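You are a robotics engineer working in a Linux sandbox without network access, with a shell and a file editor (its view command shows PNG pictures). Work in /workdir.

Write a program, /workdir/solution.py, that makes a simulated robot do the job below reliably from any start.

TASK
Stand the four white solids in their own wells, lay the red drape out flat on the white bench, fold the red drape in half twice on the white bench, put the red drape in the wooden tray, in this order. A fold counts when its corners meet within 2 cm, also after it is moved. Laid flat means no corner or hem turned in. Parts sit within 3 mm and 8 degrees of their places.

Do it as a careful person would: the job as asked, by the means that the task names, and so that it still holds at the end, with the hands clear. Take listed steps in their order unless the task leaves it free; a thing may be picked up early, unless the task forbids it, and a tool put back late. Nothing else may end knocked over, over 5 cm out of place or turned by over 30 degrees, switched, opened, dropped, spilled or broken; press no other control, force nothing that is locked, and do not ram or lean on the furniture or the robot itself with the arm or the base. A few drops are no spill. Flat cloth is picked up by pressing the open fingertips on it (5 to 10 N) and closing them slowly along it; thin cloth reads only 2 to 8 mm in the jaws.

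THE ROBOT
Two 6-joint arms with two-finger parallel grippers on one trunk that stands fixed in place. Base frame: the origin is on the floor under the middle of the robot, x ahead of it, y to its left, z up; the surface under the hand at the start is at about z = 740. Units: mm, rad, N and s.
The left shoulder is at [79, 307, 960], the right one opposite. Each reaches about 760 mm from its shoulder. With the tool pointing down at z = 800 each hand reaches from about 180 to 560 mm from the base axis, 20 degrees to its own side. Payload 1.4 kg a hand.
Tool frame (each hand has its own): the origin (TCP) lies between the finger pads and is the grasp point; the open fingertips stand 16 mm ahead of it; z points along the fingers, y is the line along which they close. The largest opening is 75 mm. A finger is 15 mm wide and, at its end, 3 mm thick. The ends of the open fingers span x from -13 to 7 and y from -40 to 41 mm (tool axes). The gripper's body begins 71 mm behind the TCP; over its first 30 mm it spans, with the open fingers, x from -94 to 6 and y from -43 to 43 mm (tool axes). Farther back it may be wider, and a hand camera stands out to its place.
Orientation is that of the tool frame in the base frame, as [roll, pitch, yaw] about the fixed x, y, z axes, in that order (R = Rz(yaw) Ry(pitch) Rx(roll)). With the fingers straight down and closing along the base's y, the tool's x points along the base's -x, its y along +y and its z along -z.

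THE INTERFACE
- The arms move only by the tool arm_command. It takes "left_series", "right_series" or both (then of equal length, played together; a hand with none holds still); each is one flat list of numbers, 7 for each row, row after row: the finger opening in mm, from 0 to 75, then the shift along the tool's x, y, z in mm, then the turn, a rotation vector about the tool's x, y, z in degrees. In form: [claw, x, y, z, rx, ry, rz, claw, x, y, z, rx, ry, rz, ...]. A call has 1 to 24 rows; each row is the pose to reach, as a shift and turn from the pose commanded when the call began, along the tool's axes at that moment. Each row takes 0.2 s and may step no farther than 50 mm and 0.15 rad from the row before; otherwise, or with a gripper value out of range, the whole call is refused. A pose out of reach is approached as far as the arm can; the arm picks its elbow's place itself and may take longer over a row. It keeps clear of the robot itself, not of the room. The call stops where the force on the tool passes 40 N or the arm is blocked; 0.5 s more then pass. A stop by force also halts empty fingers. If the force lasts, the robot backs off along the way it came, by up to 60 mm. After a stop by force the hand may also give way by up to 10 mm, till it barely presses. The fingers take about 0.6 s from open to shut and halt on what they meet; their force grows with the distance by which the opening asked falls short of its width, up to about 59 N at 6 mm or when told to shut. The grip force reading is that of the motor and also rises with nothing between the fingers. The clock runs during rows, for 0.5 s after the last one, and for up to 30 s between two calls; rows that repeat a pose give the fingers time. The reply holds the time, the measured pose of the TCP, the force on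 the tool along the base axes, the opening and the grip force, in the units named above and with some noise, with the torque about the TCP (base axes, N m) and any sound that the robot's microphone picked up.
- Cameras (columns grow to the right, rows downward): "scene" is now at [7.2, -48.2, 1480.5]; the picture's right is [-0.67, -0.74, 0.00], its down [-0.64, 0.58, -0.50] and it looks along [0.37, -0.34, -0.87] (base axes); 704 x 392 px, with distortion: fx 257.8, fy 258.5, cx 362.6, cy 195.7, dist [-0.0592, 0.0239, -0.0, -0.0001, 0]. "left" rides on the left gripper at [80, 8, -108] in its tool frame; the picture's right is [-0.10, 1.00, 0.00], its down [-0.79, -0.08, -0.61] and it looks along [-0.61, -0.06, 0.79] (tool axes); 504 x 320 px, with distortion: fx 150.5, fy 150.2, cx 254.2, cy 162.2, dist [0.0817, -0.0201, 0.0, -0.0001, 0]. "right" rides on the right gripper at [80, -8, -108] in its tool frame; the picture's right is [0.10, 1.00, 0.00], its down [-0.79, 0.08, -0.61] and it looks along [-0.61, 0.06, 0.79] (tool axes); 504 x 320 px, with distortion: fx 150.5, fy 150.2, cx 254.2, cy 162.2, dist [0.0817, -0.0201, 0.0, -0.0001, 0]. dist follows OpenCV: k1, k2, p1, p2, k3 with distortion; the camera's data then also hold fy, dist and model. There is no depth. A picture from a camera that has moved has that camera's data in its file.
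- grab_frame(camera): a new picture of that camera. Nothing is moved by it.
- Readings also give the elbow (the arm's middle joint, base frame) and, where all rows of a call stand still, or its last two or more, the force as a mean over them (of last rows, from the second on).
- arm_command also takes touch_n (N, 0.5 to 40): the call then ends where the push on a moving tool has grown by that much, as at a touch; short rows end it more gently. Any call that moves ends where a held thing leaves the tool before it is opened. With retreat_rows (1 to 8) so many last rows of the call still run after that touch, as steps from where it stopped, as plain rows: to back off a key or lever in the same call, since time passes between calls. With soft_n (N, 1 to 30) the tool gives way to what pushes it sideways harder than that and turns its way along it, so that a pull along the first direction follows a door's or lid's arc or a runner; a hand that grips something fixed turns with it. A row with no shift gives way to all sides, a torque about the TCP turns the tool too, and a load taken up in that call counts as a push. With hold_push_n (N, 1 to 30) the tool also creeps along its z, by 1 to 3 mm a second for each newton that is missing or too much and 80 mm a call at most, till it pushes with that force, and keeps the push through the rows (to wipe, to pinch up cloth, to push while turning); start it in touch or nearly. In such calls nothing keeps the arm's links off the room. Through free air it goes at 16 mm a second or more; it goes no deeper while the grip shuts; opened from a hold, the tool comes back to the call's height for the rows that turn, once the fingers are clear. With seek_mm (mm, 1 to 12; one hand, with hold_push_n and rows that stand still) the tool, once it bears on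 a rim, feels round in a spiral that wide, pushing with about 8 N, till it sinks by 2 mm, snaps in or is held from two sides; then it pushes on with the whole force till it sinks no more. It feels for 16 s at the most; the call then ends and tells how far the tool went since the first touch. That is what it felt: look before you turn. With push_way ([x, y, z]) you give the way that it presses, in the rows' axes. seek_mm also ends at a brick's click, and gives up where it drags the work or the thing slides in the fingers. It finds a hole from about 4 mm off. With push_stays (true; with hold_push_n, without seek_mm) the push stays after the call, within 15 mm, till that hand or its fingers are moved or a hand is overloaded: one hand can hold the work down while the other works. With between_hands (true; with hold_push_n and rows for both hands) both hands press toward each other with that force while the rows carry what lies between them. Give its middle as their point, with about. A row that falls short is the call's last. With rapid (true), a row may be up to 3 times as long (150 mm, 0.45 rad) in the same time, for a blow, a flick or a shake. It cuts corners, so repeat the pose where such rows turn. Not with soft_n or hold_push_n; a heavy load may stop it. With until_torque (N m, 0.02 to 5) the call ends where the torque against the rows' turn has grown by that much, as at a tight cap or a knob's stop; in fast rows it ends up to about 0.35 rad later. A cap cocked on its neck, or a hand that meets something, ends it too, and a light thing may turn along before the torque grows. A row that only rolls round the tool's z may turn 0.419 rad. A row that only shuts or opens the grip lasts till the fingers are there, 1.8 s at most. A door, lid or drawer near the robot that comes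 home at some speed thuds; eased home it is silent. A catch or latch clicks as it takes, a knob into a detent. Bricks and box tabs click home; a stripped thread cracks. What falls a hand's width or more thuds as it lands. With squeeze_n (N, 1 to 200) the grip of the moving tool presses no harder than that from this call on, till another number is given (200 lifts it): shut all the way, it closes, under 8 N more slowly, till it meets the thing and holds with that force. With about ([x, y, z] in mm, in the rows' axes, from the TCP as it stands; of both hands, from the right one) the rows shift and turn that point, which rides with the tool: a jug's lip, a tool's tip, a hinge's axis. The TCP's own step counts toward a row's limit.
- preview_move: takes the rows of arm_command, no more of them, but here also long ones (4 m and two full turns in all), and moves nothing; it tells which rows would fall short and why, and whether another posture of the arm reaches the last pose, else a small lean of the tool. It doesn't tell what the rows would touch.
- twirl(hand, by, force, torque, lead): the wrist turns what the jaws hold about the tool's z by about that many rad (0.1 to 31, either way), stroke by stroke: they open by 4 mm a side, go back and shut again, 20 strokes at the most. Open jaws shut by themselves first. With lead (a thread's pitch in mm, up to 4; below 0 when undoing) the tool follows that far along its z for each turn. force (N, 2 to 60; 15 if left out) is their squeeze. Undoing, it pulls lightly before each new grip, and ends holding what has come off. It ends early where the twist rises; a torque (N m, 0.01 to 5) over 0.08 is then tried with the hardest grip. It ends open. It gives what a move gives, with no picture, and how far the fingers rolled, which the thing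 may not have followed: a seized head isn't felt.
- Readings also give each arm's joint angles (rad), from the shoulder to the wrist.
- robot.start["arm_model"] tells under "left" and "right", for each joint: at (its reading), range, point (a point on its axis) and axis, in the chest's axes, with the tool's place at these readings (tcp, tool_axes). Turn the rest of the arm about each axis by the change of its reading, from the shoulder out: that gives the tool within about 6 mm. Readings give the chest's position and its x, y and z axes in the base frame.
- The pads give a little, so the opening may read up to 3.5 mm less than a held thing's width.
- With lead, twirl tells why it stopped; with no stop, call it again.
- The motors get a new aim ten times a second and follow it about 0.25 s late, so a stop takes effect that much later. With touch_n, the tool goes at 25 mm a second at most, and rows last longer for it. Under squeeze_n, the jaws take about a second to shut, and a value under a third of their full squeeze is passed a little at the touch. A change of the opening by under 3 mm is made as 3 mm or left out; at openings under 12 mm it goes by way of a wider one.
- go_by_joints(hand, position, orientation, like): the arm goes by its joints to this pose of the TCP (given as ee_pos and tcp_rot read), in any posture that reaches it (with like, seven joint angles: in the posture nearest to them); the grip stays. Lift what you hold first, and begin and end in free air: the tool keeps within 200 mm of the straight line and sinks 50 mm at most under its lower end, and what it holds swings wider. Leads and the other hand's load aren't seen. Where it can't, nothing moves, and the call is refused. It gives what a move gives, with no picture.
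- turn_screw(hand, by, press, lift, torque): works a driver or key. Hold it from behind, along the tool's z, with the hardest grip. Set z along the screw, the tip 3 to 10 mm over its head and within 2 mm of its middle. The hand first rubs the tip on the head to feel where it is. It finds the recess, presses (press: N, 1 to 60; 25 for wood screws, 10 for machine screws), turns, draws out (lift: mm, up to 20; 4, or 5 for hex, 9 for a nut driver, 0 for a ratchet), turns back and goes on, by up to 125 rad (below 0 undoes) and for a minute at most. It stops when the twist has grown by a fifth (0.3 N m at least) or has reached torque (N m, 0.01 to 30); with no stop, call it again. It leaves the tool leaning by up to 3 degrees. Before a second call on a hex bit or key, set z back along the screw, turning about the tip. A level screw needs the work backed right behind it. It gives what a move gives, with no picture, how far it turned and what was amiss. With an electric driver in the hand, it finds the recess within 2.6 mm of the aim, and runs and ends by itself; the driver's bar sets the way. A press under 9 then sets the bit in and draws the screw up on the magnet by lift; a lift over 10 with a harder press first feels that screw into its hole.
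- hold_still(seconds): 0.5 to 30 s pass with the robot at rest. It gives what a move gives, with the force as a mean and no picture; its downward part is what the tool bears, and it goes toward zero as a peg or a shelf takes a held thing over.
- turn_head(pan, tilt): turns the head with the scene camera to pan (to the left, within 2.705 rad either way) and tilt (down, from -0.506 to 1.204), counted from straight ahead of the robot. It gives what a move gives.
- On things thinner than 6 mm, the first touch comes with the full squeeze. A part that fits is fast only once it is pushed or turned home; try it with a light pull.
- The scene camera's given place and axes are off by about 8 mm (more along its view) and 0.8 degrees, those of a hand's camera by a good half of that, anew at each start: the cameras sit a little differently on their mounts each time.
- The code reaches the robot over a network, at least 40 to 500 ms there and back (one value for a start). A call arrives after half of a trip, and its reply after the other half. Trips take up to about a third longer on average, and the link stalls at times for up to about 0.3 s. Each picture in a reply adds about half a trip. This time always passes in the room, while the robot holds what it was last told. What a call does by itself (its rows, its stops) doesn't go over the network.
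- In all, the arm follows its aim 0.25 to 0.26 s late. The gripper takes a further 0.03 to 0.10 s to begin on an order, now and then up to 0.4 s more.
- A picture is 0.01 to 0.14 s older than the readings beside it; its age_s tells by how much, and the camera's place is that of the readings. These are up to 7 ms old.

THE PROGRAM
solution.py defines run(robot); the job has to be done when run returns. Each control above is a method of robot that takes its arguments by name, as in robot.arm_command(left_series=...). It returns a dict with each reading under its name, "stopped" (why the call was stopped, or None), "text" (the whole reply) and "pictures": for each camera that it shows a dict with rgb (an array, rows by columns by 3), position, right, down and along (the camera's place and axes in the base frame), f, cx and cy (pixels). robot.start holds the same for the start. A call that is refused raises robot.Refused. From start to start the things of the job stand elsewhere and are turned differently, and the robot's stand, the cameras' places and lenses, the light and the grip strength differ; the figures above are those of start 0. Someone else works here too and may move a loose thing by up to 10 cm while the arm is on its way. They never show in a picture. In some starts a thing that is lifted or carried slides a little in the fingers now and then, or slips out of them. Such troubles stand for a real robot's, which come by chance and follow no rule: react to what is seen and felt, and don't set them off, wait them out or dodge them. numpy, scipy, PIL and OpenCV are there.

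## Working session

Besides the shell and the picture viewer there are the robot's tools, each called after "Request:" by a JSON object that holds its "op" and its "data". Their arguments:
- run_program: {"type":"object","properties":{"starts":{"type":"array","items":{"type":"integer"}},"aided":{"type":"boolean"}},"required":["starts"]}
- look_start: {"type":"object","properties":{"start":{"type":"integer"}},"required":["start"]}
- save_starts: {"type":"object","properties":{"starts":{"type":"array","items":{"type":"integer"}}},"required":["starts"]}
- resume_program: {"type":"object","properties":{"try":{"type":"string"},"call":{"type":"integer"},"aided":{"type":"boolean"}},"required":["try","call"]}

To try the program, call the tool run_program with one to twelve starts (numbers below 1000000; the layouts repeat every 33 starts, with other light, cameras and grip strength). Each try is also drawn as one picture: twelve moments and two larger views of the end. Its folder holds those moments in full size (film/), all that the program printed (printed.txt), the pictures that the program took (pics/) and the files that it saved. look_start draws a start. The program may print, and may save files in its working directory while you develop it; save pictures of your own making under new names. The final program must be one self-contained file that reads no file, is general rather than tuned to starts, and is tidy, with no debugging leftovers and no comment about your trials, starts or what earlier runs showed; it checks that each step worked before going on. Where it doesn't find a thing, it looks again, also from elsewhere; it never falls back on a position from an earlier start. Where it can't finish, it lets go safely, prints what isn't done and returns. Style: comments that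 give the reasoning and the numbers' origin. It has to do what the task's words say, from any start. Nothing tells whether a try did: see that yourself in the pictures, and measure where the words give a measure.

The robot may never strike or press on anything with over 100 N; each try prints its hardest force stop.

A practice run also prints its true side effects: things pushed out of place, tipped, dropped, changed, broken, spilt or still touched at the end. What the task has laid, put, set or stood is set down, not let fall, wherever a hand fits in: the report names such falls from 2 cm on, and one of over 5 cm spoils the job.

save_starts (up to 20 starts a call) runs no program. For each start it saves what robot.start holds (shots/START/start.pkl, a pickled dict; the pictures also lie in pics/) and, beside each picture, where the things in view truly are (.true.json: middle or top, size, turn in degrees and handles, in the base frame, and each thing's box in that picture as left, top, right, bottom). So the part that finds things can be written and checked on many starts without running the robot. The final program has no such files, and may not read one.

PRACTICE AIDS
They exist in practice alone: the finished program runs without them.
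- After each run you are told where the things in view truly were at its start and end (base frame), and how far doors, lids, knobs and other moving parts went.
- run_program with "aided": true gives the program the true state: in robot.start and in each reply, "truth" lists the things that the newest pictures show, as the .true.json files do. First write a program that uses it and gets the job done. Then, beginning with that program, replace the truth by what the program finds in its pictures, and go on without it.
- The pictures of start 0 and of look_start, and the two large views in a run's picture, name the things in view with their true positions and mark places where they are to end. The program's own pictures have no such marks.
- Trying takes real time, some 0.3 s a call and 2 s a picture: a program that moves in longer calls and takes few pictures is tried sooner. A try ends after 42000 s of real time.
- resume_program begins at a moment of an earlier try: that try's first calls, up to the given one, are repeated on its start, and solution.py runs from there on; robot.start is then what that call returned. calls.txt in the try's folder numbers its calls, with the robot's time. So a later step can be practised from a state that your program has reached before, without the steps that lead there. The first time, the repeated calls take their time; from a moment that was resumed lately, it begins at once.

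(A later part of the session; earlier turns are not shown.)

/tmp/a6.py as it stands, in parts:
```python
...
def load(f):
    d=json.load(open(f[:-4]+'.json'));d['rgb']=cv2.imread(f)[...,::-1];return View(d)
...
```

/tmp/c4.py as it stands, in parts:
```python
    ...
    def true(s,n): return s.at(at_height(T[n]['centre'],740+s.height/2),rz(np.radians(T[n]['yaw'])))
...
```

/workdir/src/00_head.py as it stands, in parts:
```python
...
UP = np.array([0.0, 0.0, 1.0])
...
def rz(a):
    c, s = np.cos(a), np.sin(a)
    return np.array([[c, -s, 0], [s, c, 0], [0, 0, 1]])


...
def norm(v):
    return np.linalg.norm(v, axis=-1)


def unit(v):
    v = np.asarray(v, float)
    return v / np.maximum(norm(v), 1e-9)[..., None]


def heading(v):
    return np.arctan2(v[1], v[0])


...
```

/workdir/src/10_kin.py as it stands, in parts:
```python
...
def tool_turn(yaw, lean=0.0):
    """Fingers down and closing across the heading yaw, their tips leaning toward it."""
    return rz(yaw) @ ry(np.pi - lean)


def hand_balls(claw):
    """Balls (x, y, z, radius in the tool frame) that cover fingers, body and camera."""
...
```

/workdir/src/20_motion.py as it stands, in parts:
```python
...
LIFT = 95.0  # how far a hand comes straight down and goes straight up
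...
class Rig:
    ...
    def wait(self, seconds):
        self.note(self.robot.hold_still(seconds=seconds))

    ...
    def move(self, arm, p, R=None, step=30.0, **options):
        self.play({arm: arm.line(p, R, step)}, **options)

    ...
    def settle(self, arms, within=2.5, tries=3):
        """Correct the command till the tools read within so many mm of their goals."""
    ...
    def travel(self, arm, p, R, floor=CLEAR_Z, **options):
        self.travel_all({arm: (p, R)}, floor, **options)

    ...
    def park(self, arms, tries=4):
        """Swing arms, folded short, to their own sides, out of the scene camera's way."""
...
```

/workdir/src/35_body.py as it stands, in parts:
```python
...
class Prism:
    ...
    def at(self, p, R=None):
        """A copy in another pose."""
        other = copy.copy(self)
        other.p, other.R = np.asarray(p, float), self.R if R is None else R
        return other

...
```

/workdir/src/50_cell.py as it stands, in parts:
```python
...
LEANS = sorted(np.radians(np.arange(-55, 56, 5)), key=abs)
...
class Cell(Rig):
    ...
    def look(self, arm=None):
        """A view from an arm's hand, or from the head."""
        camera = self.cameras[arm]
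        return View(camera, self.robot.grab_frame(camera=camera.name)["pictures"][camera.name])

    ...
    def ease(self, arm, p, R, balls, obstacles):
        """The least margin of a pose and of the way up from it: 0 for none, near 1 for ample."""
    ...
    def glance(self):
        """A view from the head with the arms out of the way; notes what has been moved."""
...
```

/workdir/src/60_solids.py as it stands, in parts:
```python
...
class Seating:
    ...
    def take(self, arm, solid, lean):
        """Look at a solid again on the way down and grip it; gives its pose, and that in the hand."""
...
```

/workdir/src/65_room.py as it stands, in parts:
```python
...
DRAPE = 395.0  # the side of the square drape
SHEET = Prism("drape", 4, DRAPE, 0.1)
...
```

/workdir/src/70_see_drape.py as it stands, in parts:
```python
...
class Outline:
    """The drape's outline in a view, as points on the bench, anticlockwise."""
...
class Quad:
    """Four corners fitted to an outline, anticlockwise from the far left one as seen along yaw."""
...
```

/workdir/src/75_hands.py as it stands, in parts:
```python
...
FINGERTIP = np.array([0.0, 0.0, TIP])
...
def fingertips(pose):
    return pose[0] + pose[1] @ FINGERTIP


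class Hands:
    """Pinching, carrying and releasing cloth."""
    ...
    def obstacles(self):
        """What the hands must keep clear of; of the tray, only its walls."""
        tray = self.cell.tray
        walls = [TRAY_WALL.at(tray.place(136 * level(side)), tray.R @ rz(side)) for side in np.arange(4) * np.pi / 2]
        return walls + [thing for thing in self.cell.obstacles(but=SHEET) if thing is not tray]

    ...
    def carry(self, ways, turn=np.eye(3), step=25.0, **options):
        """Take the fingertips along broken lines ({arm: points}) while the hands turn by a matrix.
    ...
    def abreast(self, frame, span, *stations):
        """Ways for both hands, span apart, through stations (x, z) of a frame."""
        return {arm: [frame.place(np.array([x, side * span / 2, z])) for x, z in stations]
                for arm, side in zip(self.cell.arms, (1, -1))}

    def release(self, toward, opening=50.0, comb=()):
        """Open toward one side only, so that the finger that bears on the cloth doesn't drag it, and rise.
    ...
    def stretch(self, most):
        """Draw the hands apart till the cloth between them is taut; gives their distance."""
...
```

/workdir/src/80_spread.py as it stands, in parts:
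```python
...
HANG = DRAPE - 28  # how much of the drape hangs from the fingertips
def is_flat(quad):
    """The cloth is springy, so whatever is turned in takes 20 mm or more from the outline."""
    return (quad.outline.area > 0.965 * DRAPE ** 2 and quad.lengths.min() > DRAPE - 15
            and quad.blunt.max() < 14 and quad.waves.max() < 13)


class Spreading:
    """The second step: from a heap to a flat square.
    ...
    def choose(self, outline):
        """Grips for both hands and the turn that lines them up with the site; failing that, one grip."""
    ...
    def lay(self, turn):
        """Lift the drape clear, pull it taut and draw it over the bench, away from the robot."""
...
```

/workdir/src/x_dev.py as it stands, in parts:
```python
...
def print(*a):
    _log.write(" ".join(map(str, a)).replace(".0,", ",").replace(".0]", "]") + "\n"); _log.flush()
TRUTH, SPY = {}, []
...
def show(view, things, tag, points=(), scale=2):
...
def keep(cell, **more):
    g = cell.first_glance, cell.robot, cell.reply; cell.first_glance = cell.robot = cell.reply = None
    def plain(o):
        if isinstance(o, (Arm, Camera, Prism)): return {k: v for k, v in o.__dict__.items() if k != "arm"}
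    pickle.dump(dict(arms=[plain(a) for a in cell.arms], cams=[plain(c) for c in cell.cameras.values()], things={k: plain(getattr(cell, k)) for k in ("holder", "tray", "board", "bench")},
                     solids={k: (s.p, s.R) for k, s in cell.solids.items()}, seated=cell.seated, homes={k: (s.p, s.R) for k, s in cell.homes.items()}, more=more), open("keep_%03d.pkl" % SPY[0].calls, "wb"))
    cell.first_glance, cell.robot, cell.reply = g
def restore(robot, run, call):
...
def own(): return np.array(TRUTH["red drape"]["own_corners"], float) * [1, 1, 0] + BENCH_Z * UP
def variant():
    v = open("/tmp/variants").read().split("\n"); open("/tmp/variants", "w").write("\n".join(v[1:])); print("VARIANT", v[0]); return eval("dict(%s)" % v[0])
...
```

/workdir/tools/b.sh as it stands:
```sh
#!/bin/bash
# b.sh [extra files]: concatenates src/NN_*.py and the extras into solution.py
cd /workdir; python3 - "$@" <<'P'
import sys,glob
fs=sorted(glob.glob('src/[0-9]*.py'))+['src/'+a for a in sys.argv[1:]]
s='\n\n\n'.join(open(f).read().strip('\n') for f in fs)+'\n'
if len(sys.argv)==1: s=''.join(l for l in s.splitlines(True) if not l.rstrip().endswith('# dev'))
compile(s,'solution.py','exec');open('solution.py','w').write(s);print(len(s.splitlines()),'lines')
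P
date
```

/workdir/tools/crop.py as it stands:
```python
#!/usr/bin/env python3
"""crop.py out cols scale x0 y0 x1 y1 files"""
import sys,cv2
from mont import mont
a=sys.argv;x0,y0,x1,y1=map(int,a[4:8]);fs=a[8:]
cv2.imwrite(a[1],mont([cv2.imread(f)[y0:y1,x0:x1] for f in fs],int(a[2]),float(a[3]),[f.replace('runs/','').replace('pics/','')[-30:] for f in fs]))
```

```bash
cd /workdir; cat src/65_room.py; sed -n 1,140p src/50_cell.py; cat tools/top.py; python3 - <<'P'
import json,glob
f=sorted(glob.glob('shots/3/pics/*scene*.true.json'))[0]
d=json.load(open(f))
for t in (d if isinstance(d,list) else d.get('things',[])):
    if 'drape' in t['name']: print(t)
P
```

```text
# ---------------------------------------------------------------- making room

DRAPE = 395.0  # the side of the square drape
SHEET = Prism("drape", 4, DRAPE, 0.1)
LAY_REACH = 700.0    # from a shoulder to a corner; farther out the hand's camera meets the bench
NEAREST_X = 215.0    # nearer than this, the robot's plate keeps a hand from pinching
ROOM = 30.0          # wanted round the flat drape, which lands within 20 mm of its aim
FINGER_ROOM = 45.0   # wanted beside an edge that is to be pinched


def pinched(margin, ample):
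    """A cost that is zero for an ample margin, 1 for none and infinite for less."""
    return np.inf if margin < 0 else max(0.0, 1 - margin / ample) ** 2


def site_cost(cell, site):
    """How bad a place is for the flat drape; its x axis is the way in which the drape is drawn out."""
    corners = site.place(site.corners[:4])
    reaches = norm((corners - np.repeat([cell.left.shoulder, cell.right.shoulder], 2, 0))[:, :2])
    cost = 2 * pinched(LAY_REACH - reaches.max(), 110) + pinched(corners[:, 0].min() - NEAREST_X, 45)
    if cost == np.inf:
        return cost
    beside_holder = room_round(site, [cell.holder]) - ROOM / 2
    # The tray is easy to shift; the filled holder is left alone if at all possible.
    return (cost + pinched(cell.edge_gap(corners).min() - 8, ROOM) + pinched(cell.wall_gap(corners, 0) - 40, ROOM)
            + pinched(room_round(site, [cell.board]) - 8, ROOM) + 1.5 * site.yaw ** 2
            + min(pinched(beside_holder, 40), 1.5 + abs(beside_holder) / 25)
            + max(0.0, FINGER_ROOM - room_round(site, [cell.tray])) / 300)


def free_places(cell, thing, within):
    """The poses on the bench to which the holder or the tray can slide straight, the nearest first."""
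    steps = np.arange(-15, 16) * within / 15
    turns = (0.0, wrap(cell.bench.yaw - thing.yaw, np.pi / 2))[:1 + (thing is cell.tray)]
    others = cell.neighbours(thing)
    least = min(8.0, room_round(thing, others) - 1)
    for x, y, turn in sorted(itertools.product(steps, steps, turns), key=lambda m: np.hypot(*m[:2]) + 150 * abs(m[2])):
        way = [thing.at(thing.p + [t * x, t * y, 0], rz(t * turn) @ thing.R) for t in (1, 0.75, 0.5, 0.25)]
        corners = way[0].place(thing.corners)
        if (cell.edge_gap(corners).min() > -thing.across / 9 and cell.wall_gap(corners, 0) > 20
                and all(room_round(pose, others) > least for pose in way)):
            yield way[0]


def nearest_place(cell, thing, within, suits):
    """The nearest free place that suits and to which a hand can bring the thing, or None."""
    if suits(thing):
        return thing
    tried = []
    for goal in free_places(cell, thing, within):
        if all(norm(goal.p - p) > within / 8 for p in tried) and suits(goal):
            if cell.shift_plan(thing, goal)[0] > 0:
                return goal
            tried.append(goal.p)
            if len(tried) == 6:
                break
    return None


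def plan_site(cell):
    """Where to lay the drape out, and where the holder and the tray must stand for that."""
    sites = [SHEET.at([x, y, BENCH_Z], rz(np.radians(yaw)))
             for x, y, yaw in itertools.product(range(390, 521, 10), range(-450, 451, 10), range(-30, 31, 5))]
    tried = []
    for cost, site in sorted(((site_cost(cell, site), site) for site in sites), key=first):
        if cost == np.inf:
            break
        if all(norm(site.p - p) > 15 for p in tried):
            tried.append(site.p)
            goals = {thing: nearest_place(cell, thing, within, lambda goal: room_round(goal, [site]) > least(goal))
                     for thing, within, least in ((cell.holder, 180, lambda goal: ROOM / (1 + (goal is cell.holder))),
                                                  (cell.tray, 260, lambda goal: FINGER_ROOM))}
            if all(goals.values()):
                print("site", site.p[:2], round(np.degrees(site.yaw)), "%.2f" % cost, len(tried), [(goal.p - thing.p)[:2] for thing, goal in goals.items()])  # dev
                return site, goals
    raise Failed("there is no room to lay the drape out")


def clear_site(cell, site):
    """The site if it is still free, else a new one, with the holder and the tray shifted off it."""
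    if site and room_round(site, [cell.holder, cell.tray]) > 5:
        return site
    site, goals = plan_site(cell)
    for thing, goal in goals.items():
        cell.shift(thing, goal)
    return site
# ------------------------------------------------------------------- survey

LEANS = sorted(np.radians(np.arange(-55, 56, 5)), key=abs)
EASY = 0.25  # the least ease at which a grip is tried


def find_bench(views, middle, yaws):
    """The bench's top, searched for round a guess of its middle."""
    cells = np.mgrid[-90:91:5, -210:211:5, 0:1].reshape(3, -1).T
    best = -np.inf, None
    for yaw in yaws:
        bench, shifts = BENCH.at(at_height(middle, BENCH.p[2]), rz(yaw)), cells @ rz(yaw).T
        scores = solid_score(bench, views, shifts=shifts, blur=1.2)
        if scores.max() > best[0]:
            best = scores.max(), bench.at(bench.p + shifts[scores.argmax()])
    return fit_solid(best[1], views, spread=(15, 15, 0, 0, 0, 0.05), reaches=(2, 2))


def find_furnishing(view):
    """The holder, the tray and the board in a scene view; None for what it doesn't show."""
    wood, bare = (from_above(view, m, HOLDER.p[2]) for m in (view.wood, view.white & (view.grey > 0.45)))
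    holder, holder_seen = find_square(HOLDER, wood - bare, bare - 2 * wood)
    wood[holder.gap(MAP + holder.p * UP) < 30] = 0
    tray, tray_seen = find_square(TRAY, wood - bare / 2, -wood)
    blue = from_above(view, view.blue, BOARD.p[2])
    board, board_seen = find_square(BOARD, blue, -blue)
    # The robot may hide most of the tray, and the solids half of the board.
    return (holder if holder_seen > 0.5 else None, tray if tray_seen > 0.04 else None,
            board if board_seen > 0.15 else None)


def find_heap(view):
    """A box round the drape, as an obstacle; None if the view doesn't show it."""
    red = np.uint8(from_above(view, view.red, BENCH_Z + 15) > 0.5)
    count, labels, stats, _ = cv2.connectedComponentsWithStats(cv2.morphologyEx(red, cv2.MORPH_OPEN, disc(3)))
    if count < 2:
        return None
    cells = MAP[labels == 1 + stats[1:, cv2.CC_STAT_AREA].argmax()]
    middle, (across, length), angle = cv2.minAreaRect(cells[:, :2].copy())
    # Its skirts are low, so the box is a little smaller than its outline.
    box = Prism("drape", 4, 0.85 * across, 65.0, top=65.0, length=0.85 * length)
    return box.at(at_height(middle, box.rest_z), rz(np.radians(angle)))


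def room_round(thing, others):
    """The least gap, seen from above, between a thing and the others; below zero where they overlap."""
    def beyond(a, b):
        return (((b.place(b.corners) - a.p) @ a.R @ a.faces.T).min(0) - a.depths).max()

    return min(max(beyond(thing, other), beyond(other, thing)) for other in others)


def spread_out(arm, poses, count):
    """So many of the poses, as unlike in their joint angles as can be, in a short order."""
    joints = np.array([arm.joints(*pose) for pose in poses]).reshape(-1, 6)
    weighted = joints * [1.5, 1, 1, 1, 1, 0.7]
    chosen = [0][:len(poses)]
    while len(chosen) < min(count, len(poses)):
        chosen.append(norm(weighted[:, None] - weighted[chosen]).min(1).argmax())
    return [poses[i] for i in sorted(chosen, key=lambda i: joints[i, 5], reverse=arm.aim[5] > 0)]


class Handle:
    """A grip on the holder or the tray: the fingertips' place and the hand's yaw in the thing's axes."""

    def __init__(self, point, yaw, width):
        self.point, self.yaw, self.width, self.opening = point, yaw, width, width + 24

    def pose(self, thing, lean):
        R = tool_turn(thing.yaw + self.yaw, lean)
        return thing.place(self.point) - TIP * R[2, 2] * UP, R


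class Cell(Rig):
    """The robot with its cameras, and what it knows of the bench."""

    def __init__(self, robot):
        super().__init__(robot)
        self.cameras = {arm: Camera(arm.hand, robot.start, arm) for arm in self.arms}
        self.cameras[None] = Camera("scene", robot.start)
        self.holder = self.tray = self.board = self.bench = self.heap = None
        self.solids, self.seated, self.vacated = {}, set(), []
        self.homes = {}  # where the things stood that have been shifted out of the way
        self.first_glance = None
        self.chance = np.random.default_rng(0)

    def look(self, arm=None):
        """A view from an arm's hand, or from the head."""
        camera = self.cameras[arm]
        return View(camera, self.robot.grab_frame(camera=camera.name)["pictures"][camera.name])

    def wall_gap(self, centres, radii):
        """Clearance of balls from the bench's back edge, where the wall is."""
        return (self.bench.across / 2 - (centres - self.bench.p) @ self.bench.R[:, 0] - radii).min()

    def edge_gap(self, points):
        """How far points lie inside the bench's outline."""
        return (self.bench.depths - (points - self.bench.p) @ self.bench.R @ self.bench.faces.T).min(-1)

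    def nearest_arm(self, p):
        return min(self.arms, key=lambda arm: norm(p - arm.shoulder))

    def obstacles(self, but=None):
        things = [self.holder, self.tray, self.board, self.heap, *self.solids.values()]
        return [thing for thing in things if thing and (not but or thing.name != but.name)]

    def ease(self, arm, p, R, balls, obstacles):
        """The least margin of a pose and of the way up from it: 0 for none, near 1 for ample."""
        if R[2, 2] > -0.4 or norm(p - arm.shoulder) > 780:
            return -9.0
        margin = arm.leeway(p, R) / 0.2
        if margin > 0:
            centres, radii = p + balls[:, :3] @ R.T, balls[:, 3]
            # The farther back on the hand, the less exactly its place is known.
            ample = 6 + 0.08 * norm(balls[:, :3])
            margin = min(1.0, margin, arm.leeway(p + LIFT * UP, R) / 0.2, self.wall_gap(centres, radii) / 40,
                         ((centres[:, 2] - BENCH_Z - radii) / ample).min())
            for thing in obstacles:
                gap = ((thing.gap(centres) - radii) / ample).min()
                margin = min(margin, 0.8 + gap / 5 if thing is self.heap else gap)  # the drape may be brushed
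        # Of equals, take an upright hand with its wrist little rolled.
        return margin - 0.3 * (1 + R[2, 2]) - 0.02 * abs(arm.joints(p, R)[5])

    def viewpoints(self, arm, target, nearest, count):
        """Poses in free air that show target above the fingertips, from as near as the arm gets."""
        azimuth, poses = heading(target - arm.shoulder), []
        for distance in np.linspace(nearest, 480, 1500):
            lean, slant, roll, aside, more = self.chance.uniform(
                [-0.15, -0.45, -1.5, -0.2, 0], [0.75, 0.45, 1.5, 0.2, 70])
            R = rz(azimuth) @ ry(-lean) @ rx(slant) @ tool_turn(roll)
            p = target - R @ ((distance + more) * unit([-0.29, aside, 1]) + self.cameras[arm].mount[0])
            centres, radii = p + OPEN_HAND[:, :3] @ R.T, OPEN_HAND[:, 3]
            if ((centres[:, 2] - radii).min() > CLEAR_Z and self.wall_gap(centres, radii) > 90
                    and arm.leeway(p, R) > 0.1):
                poses.append((p, R))
                if len(poses) == 5 * count:
                    break
        return spread_out(arm, poses, count)

    def inspect(self, arm, target, nearest, count):
"""top.py cols px half files: rectified views from above round the drape (x up, y left), true corners as dots"""
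import sys
exec(open('/workdir/tools/lib.py').read())
cols,px,half=map(int,sys.argv[1:4]); ims=[]
for f in sys.argv[4:]:
    v,_,_,T=load_dbg(f[:-4]+'.pkl'); o=np.array(T['red drape']['own_corners'],float) if 'red drape' in T else None
    P=Outline(v).points; c=(P.max(0)+P.min(0))/2
    g=np.linspace(half,-half,px); G=np.dstack([*np.meshgrid(g,g,indexing='ij'),np.zeros((px,px))])+c
    im=np.uint8(np.clip(sample(v.colour,v.project(G))[...,::-1],0,1.15)**.8*225).copy()
    for i,p in enumerate(o if o is not None else []): cv2.circle(im,tuple(int(x) for x in ((c-p)[[1,0]]/half+1)*px/2),2,[(0,255,0),(255,0,0),(0,255,255),(255,255,0)][i],-1)
    cv2.putText(im,f.split('start')[1].replace('dbg_','')[:-4],(3,12),0,.4,(0,90,0)); ims.append(im)
ims+=[np.zeros_like(ims[0])]*(-len(ims)%cols)
cv2.imwrite('/workdir/v/a.png',np.vstack([np.hstack(ims[i:i+cols]) for i in range(0,len(ims),cols)]))
{'name': 'red drape', 'centre': [380.0, 122.0, 759.0], 'corners': [[303.0, 226.0, 741.0], [324.0, -13.0, 750.0], [491.0, 42.0, 741.0], [456.0, 189.0, 748.0]], 'top_z': 808.0, 'own_corners': [[412.0, 154.0, 741.0], [303.0, 226.0, 741.0], [370.0, 54.0, 741.0], [491.0, 42.0, 741.0]], 'lies_open': 0.25, 'box': [277, 138, 373, 206]}
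{'name': 'drape tray', 'top': [343.0, -281.0, 745.0], 'size': [270.0, 270.0], 'yaw': -92.0}
```

```bash
cd /workdir
cat > src/x_run.py <<'E'


def main(robot):
    v = variant()
    c, more = restore(robot, v["run"], v["call"]); h = Hands(c); s = Spreading(h); s.site = site = SHEET.at(*more["site"])
    print("site", site.p, np.degrees(site.yaw))
    def rel(): return ((np.array(TRUTH["red drape"]["own_corners"]) - site.p) @ site.R).round()
    for z, op, comb in v["tests"]:
        o = Outline(c.glance()); grips, turn = s.choose(o); s.take(grips, o)
        show(c.look(c.left), [], "got")
        span = norm(fingertips(c.left.pose) - fingertips(c.right.pose))
        h.carry({arm: [fingertips(arm.goal) + 120 * UP] for arm in c.arms}, rest=0)
        h.carry(h.abreast(site, span, (40, HANG + 45)), rz(turn), step=35)
        span = h.stretch(560)
        near = v.get("near", 250) - site.p[0]
        h.carry(h.abreast(site, span, (near + 385, HANG + 22)), rest=6)
        show(c.look(), [], "hang"); print("hang", *rel())
        top = sorted(np.argsort(-rel()[:, 2])[:2], key=lambda i: -rel()[i, 1]); low = [i for i in range(4) if i not in top]
        h.carry(h.abreast(site, min(span, DRAPE), (near + 315, HANG - 20), (near + 15, 35), (near, z)), step=28)
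        show(c.look(), [], "laid"); a = rel(); t = [((fingertips(arm.pose) - site.p) @ site.R).round() for arm in c.arms]
        show(c.look(c.left), [], "hand")
        s.last_held = []
        h.release(-site.R[:, 0], op, np.array([[-x, 0, zz] for x, zz in comb]).reshape(-1, 3) @ site.R.T)
        show(c.look(c.left), [], "after")
        o = Outline(c.glance()); show(o.view, [], "spread"); keep(c, site=(site.p, site.R)); b = rel()
        print("REL", z, op, comb, "tips", *t, "held", *a[top], "->", *b[top], "low", *b[low], "drag %.0f" % (b - a)[low, 0].mean(), TRUTH["red drape"]["lies_open"], TRUTH["red drape"]["top_z"], is_flat(Quad(o, site.yaw)), robot.calls)
E
tools/b.sh x_dev.py x_run.py; echo 'run="067_start102",call=331,tests=[(6,50,[]),(6,50,[])]' > /tmp/variants
```

```text
2698 lines
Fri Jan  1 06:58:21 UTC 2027
```

Request:
{"op": "resume_program", "data": {"try": "067_start102", "call": 331, "aided": true}}

```text
start 102: the program ran to its end; ended at 668 s after 57 calls; force stops 0; side effects: none; picture: runs/069_start102/film.png
truly, at the start (base frame, mm): wooden holder middle [518.0, 488.0, 752.0], turned 123.0 degrees; white cube middle [228.0, 381.0, 770.0], turned -77.0 degrees; white cylinder middle [336.0, 376.0, 783.0], turned 109.0 degrees; white six-sided prism middle [278.0, 503.0, 779.0], turned -68.0 degrees; white ball middle [209.0, 463.0, 774.0], turned -77.0 degrees; red drape middle [380.0, 122.0, 759.0], its own corners [[412.0, 154.0, 741.0], [303.0, 226.0, 741.0], [370.0, 54.0, 741.0], [491.0, 42.0, 741.0]], 25% lying open; white bench top [496.0, 140.0, 740.0], turned 90.0 degrees; drape tray top [343.0, -281.0, 745.0], turned -92.0 degrees; parts board middle [257.0, 431.0, 747.0], turned -77.0 degrees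; wooden tray middle [343.0, -281.0, 754.0], turned -92.0 degrees
truly, at the end (base frame, mm): wooden holder middle [516.0, 488.0, 752.0], turned 123.0 degrees; white cube middle [567.0, 478.0, 770.0], turned -57.0 degrees; white cylinder middle [505.0, 435.0, 783.0], turned 170.0 degrees; white six-sided prism middle [462.0, 500.0, 779.0], turned -57.0 degrees; white ball middle [527.0, 541.0, 781.0], turned -62.0 degrees; red drape middle [396.0, 101.0, 741.0], its own corners [[271.0, 275.0, 771.0], [583.0, 285.0, 752.0], [579.0, -98.0, 741.0], [281.0, -84.0, 752.0]], 88% lying open; white bench top [496.0, 140.0, 740.0], turned 90.0 degrees; drape tray top [346.0, -297.0, 745.0], turned -92.0 degrees; parts board middle [265.0, 431.0, 747.0], turned -77.0 degrees
```

```bash
cd /workdir; cut -c1-260 runs/069_start102/log.txt; ls runs/069_start102; cat tools/mont.py | head -20
```

```text
VARIANT run="067_start102",call=331,tests=[(6,50,[]),(6,50,[])]
site [450. 100. 740.] 0.0
   refind holder 0.81 vs truth [-3.6  4.2  2.2] tilt 0/0
   refind tray 0.90 None
  pair 0.955 0.30 [([625, 304], 0.86, '0'), ([243, 265], 0.9, '1')]
  pair 0.955 0.00 [([243, 265], 0.9, '1'), ([625, 304], 0.86, '0')]
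  pair 0.502 0.82 [([243, 265], 0.9, '1'), ([282, -115], 0.53, '2')]
   agreement 1.00 left [276.1 245.1] [74.  0.] 0.59
   agreement 1.00 right [313.2 -98.5] [97.  0.] 0.62
   pressed left [-8.7  1.4  1. ] [-3.2  4.3 20.5]
   pressed right [-4.5 -3.8 -0.5] [ 1.6  0.4 14.4]
   shut left [-11.9   0.8   1.3] [-4.5  2.4 13.9]
   shut right [-8.9 -5.3 -0.3] [-5.4 -1.6 11.3]
   widths [1.7, 2.2] call 344
   lack 0.01 [ 13. -35. -14.  20. -37.  -0.]
   lack 0.01 [ 12. -35. -13.  19. -36.  -0.]
   lack 0.00 [ 12. -35. -12.  19. -36.  -0.]
   stretch 395 374
   lack 0.00 [ -2. -51.   4.  19. -54.   5.]
hang [185. 200.  17.] [182. 188. 376.] [ 170. -193.  387.] [ 206. -183.   29.]
   lack 0.04 [-1.  5. -1. -3. 33.  1.]
   refind holder 0.81 vs truth [-3.3  4.   2.2] tilt 0/0
   refind tray 0.89 vs truth [-0.1 -0.5  2.2] tilt 0/0
   quad [414.8 104.9] len [388.4 387.8 389.1 392.4] blunt [ 4.4  6.  11.9  7.2] waves [2.8 4.1 3.6 3.8] area 0.977
REL 6 50 [] tips [-209.  183.    3.] [-200. -185.    4.] held [-203.  186.    2.] [-199. -189.   19.] -> [-233.  183.    1.] [-217. -189.   19.] low [153. 202.   1.] [ 149. -185.   19.] drag -1 0.97 759.0 True 360
   refind holder 0.81 vs truth [-3.8  4.2  2.2] tilt 0/0
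   refind tray 0.89 vs truth [-0.1 -0.4  2.2] tilt 0/0
  pair 0.296 0.33 [([603, 306], 0.93, '0'), ([610, -82], 0.12, '3')]
  pair 0.293 0.00 [([603, 306], 0.93, '0'), ([220, 289], 0.14, '1')]
  pair 0.293 0.00 [([220, 289], 0.14, '1'), ([603, 306], 0.93, '0')]
   agreement 1.00 left [572.1 282.5] [120. -20.] 0.53
   agreement 0.89 right [583.3 -55.4] [45. 35.] 0.46
   pressed left [-4.9 -1.1 -0.3] [-0.6  0.4 11.1]
   pressed right [-2.3 -2.7  1.1] [-1.  -0.4 13.4]
   shut left [ 4.2  3.1 -0.8] [8.2 2.7 4.2]
   shut right [ 7.3 -8.5  1.4] [8.  1.6 4.7]
   widths [1.5, 1.9] call 372
   stretch 392 366
   lack 0.00 [  2. -38.  -0.  14. -30.  -3.]
hang [182. 171. 393.] [169. 186.  24.] [ 161. -187.   24.] [ 166. -189.  413.]
   lack 0.00 [  0.  22. -13. -11.  33.  12.]
   refind holder 0.81 vs truth [-3.6  3.9  2.3] tilt 0/0
   refind tray 0.89 vs truth [-0.2 -0.4  2.3] tilt 0/0
   quad [411.2 102.9] len [344.7 387.9 350.6 393.7] blunt [3.9 2.7 3.2 8.6] waves [2.4 5.3 2.9 3.3] area 0.863
REL 6 50 [] tips [-196.  181.    7.] [-195. -176.    6.] held [-187.  173.   10.] [-181. -174.   31.] -> [-179.  175.   31.] [-169. -184.   12.] low [133. 185.  12.] [ 129. -198.    1.] drag -4 0.88 771.0 False 388
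real 207
calls.txt
dbg_345_got.jpg
dbg_345_got.pkl
dbg_351_hang.jpg
dbg_351_hang.pkl
dbg_353_laid.jpg
dbg_353_laid.pkl
dbg_354_hand.jpg
dbg_354_hand.pkl
dbg_357_after.jpg
dbg_357_after.pkl
dbg_360_spread.jpg
dbg_360_spread.pkl
dbg_373_got.jpg
dbg_373_got.pkl
dbg_379_hang.jpg
dbg_379_hang.pkl
dbg_382_laid.jpg
dbg_382_laid.pkl
dbg_383_hand.jpg
dbg_383_hand.pkl
dbg_386_after.jpg
dbg_386_after.pkl
dbg_388_spread.jpg
dbg_388_spread.pkl
film
film.png
keep_360.pkl
keep_388.pkl
log.txt
pics
printed.txt
solution.py
texts.txt
#!/usr/bin/env python3
"""mont.py out cols scale files... : a labelled montage"""
import sys,cv2,numpy as np,os
def mont(ims,cols,scale=1.0,labels=None):
    out=[]
    H=max(i.shape[0] for i in ims);W=max(i.shape[1] for i in ims)
    for k,im in enumerate(ims):
        if im.ndim==2: im=cv2.cvtColor(im,cv2.COLOR_GRAY2BGR)
        c=np.zeros((H,W,3),np.uint8);c[:im.shape[0],:im.shape[1]]=im
        if scale!=1: c=cv2.resize(c,None,fx=scale,fy=scale,interpolation=cv2.INTER_CUBIC if scale>1 else cv2.INTER_AREA)
        if labels: cv2.putText(c,labels[k],(4,14),0,0.45,(0,0,0),3);cv2.putText(c,labels[k],(4,14),0,0.45,(0,255,0),1)
        out.append(c)
    while len(out)%cols: out.append(np.zeros_like(out[0]))
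    return np.vstack([np.hstack(out[i:i+cols]) for i in range(0,len(out),cols)])
if __name__=='__main__':
    fs=sys.argv[4:]
    cv2.imwrite(sys.argv[1],mont([cv2.imread(f) for f in fs],int(sys.argv[2]),float(sys.argv[3]),[f.replace('runs/','').replace('pics/','')[-34:] for f in fs]))
```

```bash
cd /workdir/runs/069_start102; python3 ../../tools/crop.py ../../v/b.png 3 1.0 250 150 760 560 dbg_345_got.jpg dbg_354_hand.jpg dbg_357_after.jpg dbg_373_got.jpg dbg_383_hand.jpg dbg_386_after.jpg; cd /workdir; python3 tools/top.py 3 480 260 runs/067_start102/dbg_331_spread.pkl runs/069_start102/dbg_360_spread.pkl runs/069_start102/dbg_388_spread.pkl; ls runs/069_start102/film
```

```text
00_565s.png
01_565s.png
02_565s.png
03_596s.png
04_600s.png
05_605s.png
06_619s.png
07_619s.png
08_650s.png
09_657s.png
10_668s.png
11_668s.png
```

View /workdir/v/b.png

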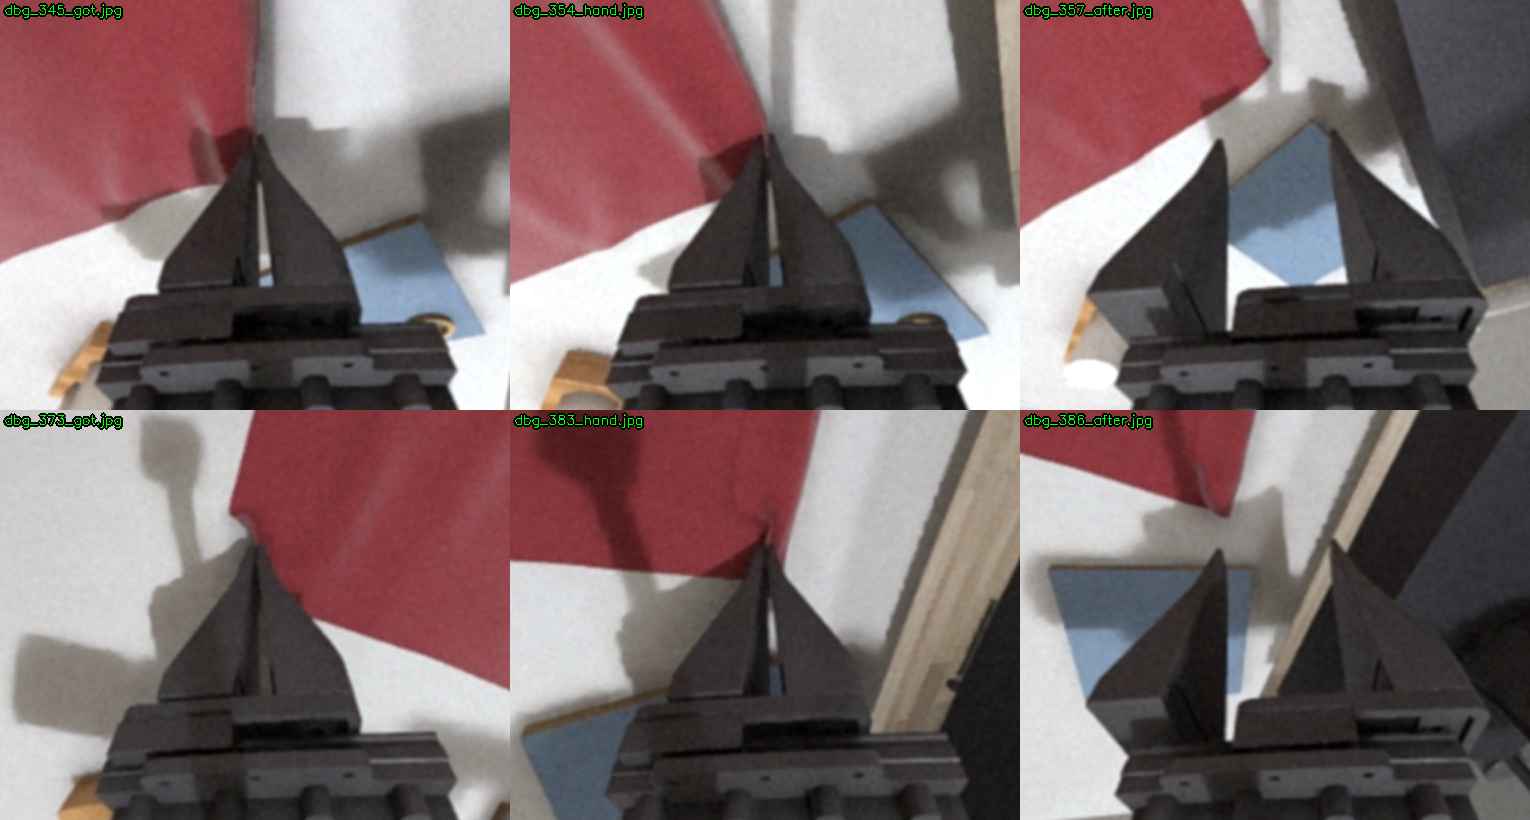

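View /workdir/v/a.png

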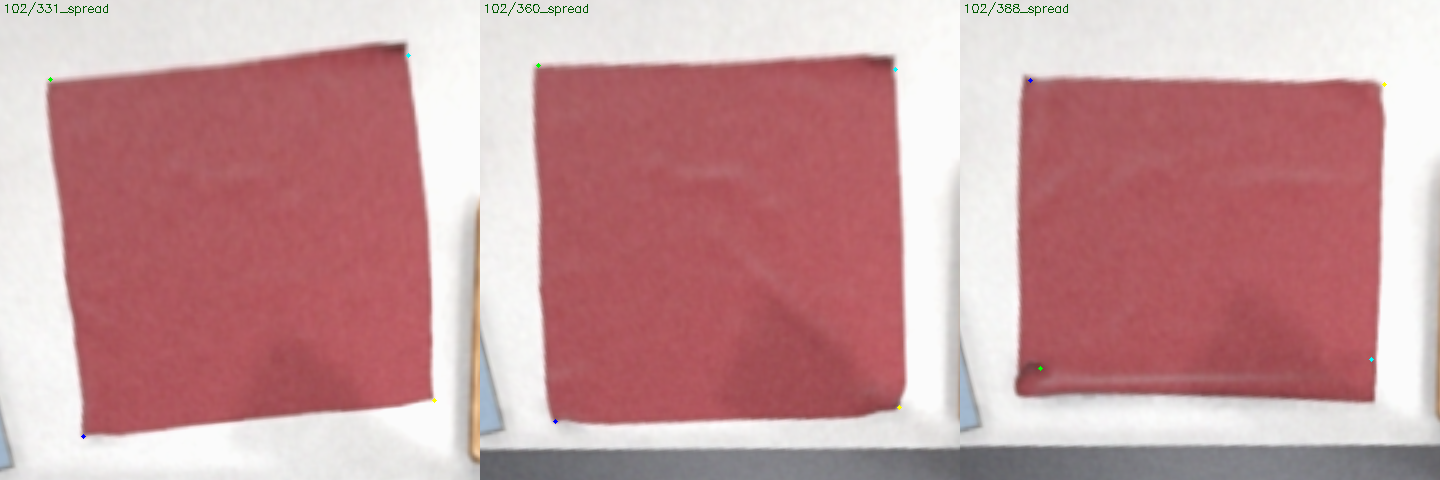

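```bash
cd /workdir; cp src/x_run.py old/x_inlay.py; cat > src/x_run.py <<'E'


def main(robot):
    v = variant()
    c, more = restore(robot, v["run"], v["call"]); h = Hands(c); s = Spreading(h); s.site = site = SHEET.at(*more["site"])
    def cs(): c.look(); return np.array(TRUTH["red drape"]["own_corners"])
    print(*cs()); c.wait(20); print("after 20 s", *cs())
    for i, hand, secs in v["tests"]:
        o = own(); arm = getattr(c, hand); inward = unit(o.mean(0) - o[i]); p = o[i]
        az = heading(p - arm.shoulder)
        R = max((tool_turn(az + y, l) for y in np.radians(range(-90, 91, 15)) for l in LEANS), key=lambda R: c.ease(arm, p + 20 * UP - R @ FINGERTIP, R, hand_balls(0)[hand_balls(0)[:, 2] < 0], h.obstacles()))
        def at(d, z): return p + d * inward + (z + 7 * abs(R[2, 0])) * UP - R @ FINGERTIP
        c.travel(arm, at(22, LIFT), R, claw=0.0); c.move(arm, at(22, 40)); show(c.look(arm), [], "before")
        c.move(arm, at(22, 10), step=10); c.settle([arm]); c.move(arm, at(-8, 8), step=6); print("swept", cs()[i], fingertips(arm.pose))
        c.move(arm, at(-8, 0), step=3, push=-7 * UP); print("pressed", cs()[i], fingertips(arm.pose), arm.force); show(c.look(arm), [], "pressed")
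        if secs: c.wait(secs)
        c.move(arm, at(-8, 40), step=10); print("lifted", cs()[i]); show(c.look(arm), [], "lifted")
        c.move(arm, at(-8, LIFT + 30)); c.park([arm]); print("parked", *cs(), TRUTH["red drape"]["top_z"], TRUTH["red drape"]["lies_open"])
    o = Outline(c.glance()); show(o.view, [], "spread"); keep(c, site=(site.p, site.R)); Quad(o, 0); print(robot.calls)
E
tools/b.sh x_dev.py x_run.py; echo 'run="069_start102",call=360,tests=[(2,"right",0),(3,"right",3)]' > /tmp/variants; tail -3 runs/069_start102/calls.txt; grep -n "^360\|^ *360" runs/069_start102/calls.txt | cut -c1-100
```

```text
2691 lines
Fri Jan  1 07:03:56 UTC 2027
386 662.9 s grab_frame
387 668.3 s arm_command
388 668.4 s grab_frame
360:360 618.9 s grab_frame
```

Request:
{"op": "resume_program", "data": {"try": "069_start102", "call": 360, "aided": true}}

```text
start 102: the program ran to its end; ended at 695 s after 43 calls; force stops 0; side effects: none; picture: runs/070_start102/film.png
truly, at the start (base frame, mm): wooden holder middle [518.0, 488.0, 752.0], turned 123.0 degrees; white cube middle [228.0, 381.0, 770.0], turned -77.0 degrees; white cylinder middle [336.0, 376.0, 783.0], turned 109.0 degrees; white six-sided prism middle [278.0, 503.0, 779.0], turned -68.0 degrees; white ball middle [209.0, 463.0, 774.0], turned -77.0 degrees; red drape middle [380.0, 122.0, 759.0], its own corners [[412.0, 154.0, 741.0], [303.0, 226.0, 741.0], [370.0, 54.0, 741.0], [491.0, 42.0, 741.0]], 25% lying open; white bench top [496.0, 140.0, 740.0], turned 90.0 degrees; drape tray top [343.0, -281.0, 745.0], turned -92.0 degrees; parts board middle [257.0, 431.0, 747.0], turned -77.0 degrees; wooden tray middle [343.0, -281.0, 754.0], turned -92.0 degrees
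truly, at the end (base frame, mm): wooden holder middle [516.0, 488.0, 752.0], turned 123.0 degrees; white cube middle [567.0, 478.0, 770.0], turned -57.0 degrees; white cylinder middle [505.0, 435.0, 783.0], turned 170.0 degrees; white six-sided prism middle [462.0, 500.0, 779.0], turned -57.0 degrees; white ball middle [527.0, 541.0, 781.0], turned -62.0 degrees; red drape middle [414.0, 102.0, 741.0], its own corners [[603.0, 302.0, 741.0], [217.0, 283.0, 741.0], [229.0, -96.0, 752.0], [603.0, -83.0, 759.0]], 98% lying open; white bench top [496.0, 140.0, 740.0], turned 90.0 degrees; drape tray top [346.0, -297.0, 745.0], turned -92.0 degrees; parts board middle [265.0, 431.0, 747.0], turned -77.0 degrees
```

```bash
cd /workdir; grep -v refind runs/070_start102/log.txt | cut -c1-260
```

```text
VARIANT run="069_start102",call=360,tests=[(2,"right",0),(3,"right",3)]
[603. 302. 741.] [217. 283. 741.] [233. -89. 759.] [599. -85. 759.]
after 20 s [603. 302. 741.] [217. 283. 741.] [233. -89. 759.] [599. -85. 759.]
swept [228. -96. 749.] [227.6 -95.4 750.3]
pressed [226. -99. 741.] [231.2 -96.8 741.3] [-1.  -0.1 13.1]
lifted [228. -95. 753.]
parked [603. 302. 741.] [217. 283. 741.] [228. -95. 753.] [599. -85. 759.] 759.0 0.98
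swept [603. -83. 759.] [605.3 -98.3 748.2]
pressed [603. -83. 759.] [603.4 -99.5 743.8] [-5.1 -1.6 13. ]
lifted [603. -83. 759.]
parked [603. 302. 741.] [217. 283. 741.] [229. -96. 752.] [603. -83. 759.] 759.0 0.98
   quad [415.2 104.5] len [387.7 390.9 393.4 389.7] blunt [4.2 5.9 7.6 3.7] waves [3.4 4.  3.7 4. ] area 0.982
403
real 194
```

```bash
cd /workdir
cat tools/cells.py | head -40; cat src/35_body.py | sed -n 1,110p
```

```text
"""cell_of(layout): a Cell with the true furnishing and the solids seated; draw(cells): plan pictures"""
exec(open('/workdir/tools/lib.py').read())
KNOWN=pickle.load(open('/workdir/tools/known.pkl','rb'))
KNOWN[4]['parts board']=dict(centre=[559,122,747],yaw=45)
for s,y in ((8,240),(13,140),(14,140),(15,140),(28,240)): KNOWN[s]['white bench']=dict(top=[496,y,740],yaw=90)
class R0: pass
class _S: calls=0
SPY=[_S]
def cell_of(s):
    r=R0(); r.start=pickle.load(open(f'/workdir/shots/{s}/start.pkl','rb')); c=Cell(r); T=KNOWN[s]
    f=lambda sh,n: sh.at(at_height(T[n]['centre'],sh.p[2]),rz(np.radians(T[n]['yaw'])))
    c.holder,c.tray,c.board=f(HOLDER,'wooden holder'),f(TRAY,'wooden tray'),f(BOARD,'parts board')
    b=T['white bench']; c.bench=BENCH.at(b['top'],rz(np.radians(b['yaw']-90)))
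    for sh in SOLIDS: c.solids[sh.name]=seated_pose(sh,c.holder); c.seated.add(sh.name)
    return c
def plan_picture(c,extra=(),lines=(),k=0.3):
    im=np.full((int(1150*k),int(1700*k),3),255,np.uint8)
    px=lambda P: np.int32(np.c_[(850-np.reshape(P,(-1,3))[:,1])*k,(1000-np.reshape(P,(-1,3))[:,0])*k])
    box=lambda t,col,w=1: cv2.polylines(im,[px(t.place(t.corners[:t.sides]))],True,col,w,cv2.LINE_AA)
    cv2.fillPoly(im,[px([[-80,-410,0],[150,-410,0],[150,410,0],[-80,410,0]])],(220,220,220))
    for t,col in ((c.bench,(0,0,0)),(c.holder,(0,140,220)),(c.tray,(0,140,220)),(c.board,(220,100,0))): box(t,col)
    for t,col in extra: box(t,col)
    for P in lines: cv2.polylines(im,[px(P)],False,(200,0,200),1,cv2.LINE_AA)
    return im
# -------------------------------------------------------------- rigid things

def polygon(sides, across):
    """Corners of a regular polygon; a hexagon has two on its x axis, a square none."""
    angles = 2 * np.pi * (np.arange(sides) + (0.5 if sides == 4 else 0.0)) / sides
    return np.array([level(a) for a in angles]) * across / 2 / np.cos(np.pi / sides)


def rim(corners, count):
    """About count points round a level polygon, with its direction and outward normal there."""
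    each = int(np.ceil(count / len(corners)))
    sides = np.roll(corners, -1, 0) - corners
    parts = 0.05 + 0.9 * (np.arange(each) + 0.5) / each
    points = (corners[:, None] + parts[:, None] * sides[:, None]).reshape(-1, 3)
    along = np.repeat(unit(sides), each, 0)
    return np.array([points, along, np.cross(along, UP)])


class Prism:
    """A prism round its own z axis, with its middle at p and turned by R."""

    def __init__(self, name, sides, across, height, top=0.0, detail=24, length=None):
        self.name, self.sides, self.across, self.height = name, sides, across, height
        self.round = sides > 6
        self.rest_z = BENCH_Z + top - height / 2
        self.p, self.R = self.rest_z * UP, np.eye(3)
        outline = polygon(sides, across) * [1, (length or across) / across, 1]
        self.corners = np.vstack([outline + s * height / 2 * UP for s in (1, -1)])
        middles, _, self.faces = rim(outline, sides)
        self.depths = norm(middles)
        # Edge points, each with its direction and the normals of the faces that meet there.
        table = [(p + s * height / 2 * UP, along, out, s * UP)
                 for s in (1, -1) for p, along, out in zip(*rim(outline, detail))]
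        rims = len(table)
        table += [(corner + t * height * UP, UP, self.faces[i], self.faces[i - 1])
                  for i, corner in enumerate(outline) for t in (-0.36, -0.12, 0.12, 0.36)]
        self.table = np.array(table).transpose(1, 0, 2)
        self.sharp = (np.arange(len(table)) < rims) | (not self.round)

    def at(self, p, R=None):
        """A copy in another pose."""
        other = copy.copy(self)
        other.p, other.R = np.asarray(p, float), self.R if R is None else R
        return other

    def place(self, points):
        return self.p + points @ self.R.T

    def within(self, p, R):
        """This pose counted in a frame; carried_by undoes it."""
        return self.at((self.p - p) @ R, R.T @ self.R)

    def carried_by(self, p, R):
        return self.at(p + R @ self.p, R @ self.R)

    def carrier(self, goal):
        """The pose of the frame that carries this to goal."""
        R = goal.R @ self.R.T
        return goal.p - R @ self.p, R

    def raised(self, height):
        return self.at(self.p + height * UP)

    @property
    def yaw(self):
        return heading(self.R[:, 0])

    def twins(self):
        """The poses that look the same, but for those with the z axis pointing down."""
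        turns = [self.R @ rx(flip) @ rz(2 * np.pi * k / self.sides)
                 for flip in (0, np.pi) for k in range(self.sides)]
        return [self.at(self.p, R) for R in turns if R[2, 2] > -0.5]

    def edges(self, eye, outline_only=False):
        """Points, directions and outward sides, in own axes, of the edges seen from eye."""
        points, along, one, other = self.table
        sight = (eye - self.p) @ self.R - points
        a, b = (sight * one).sum(1) > 0, (sight * other).sum(1) > 0
        seen = (a != b) | (a & self.sharp & (not outline_only))
        return np.array([points, along, one + other])[:, seen]

    def gap(self, points):
        """About how far points lie outside, below zero inside."""
        local = (points - self.p) @ self.R
        side = (local @ self.faces.T - self.depths).max(-1)
        end = abs(local[..., 2]) - self.height / 2
        return np.where((side > 0) & (end > 0), np.hypot(side, end), np.maximum(side, end))

    def hides(self, eye, points):
        """Whether this stands between eye and each of the points."""
        normals = np.vstack([self.faces, UP, -UP]) @ self.R.T
        depths = np.append(self.depths, [self.height / 2] * 2) + 1
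        # The line of sight is inside from the last face that it enters to the first that it leaves.
        before, after = (eye - self.p) @ normals.T - depths, (points - self.p) @ normals.T - depths
        crossing = before / np.where(before == after, 1e-9, before - after)
        enters = np.where(before >= after, crossing, 0).max(-1)
        return np.maximum(enters, 0) < np.where(before < after, crossing, 1).min(-1)


class Ball(Prism):
    def __init__(self, name, across):
        super().__init__(name, 32, across, across)
        self.corners = np.vstack([polygon(12, 0.966 * across * np.cos(a)) + across / 2 * np.sin(a) * UP
                                  for a in np.linspace(-np.pi / 2, np.pi / 2, 7)])

    def twins(self):
        return [self.at(self.p, rz(yaw) @ ry(-lean)) for yaw in np.radians(np.arange(0, 360, 15))
                for lean in np.radians(np.arange(-40, 56, 8))]

    def edges(self, eye, outline_only=False):
```

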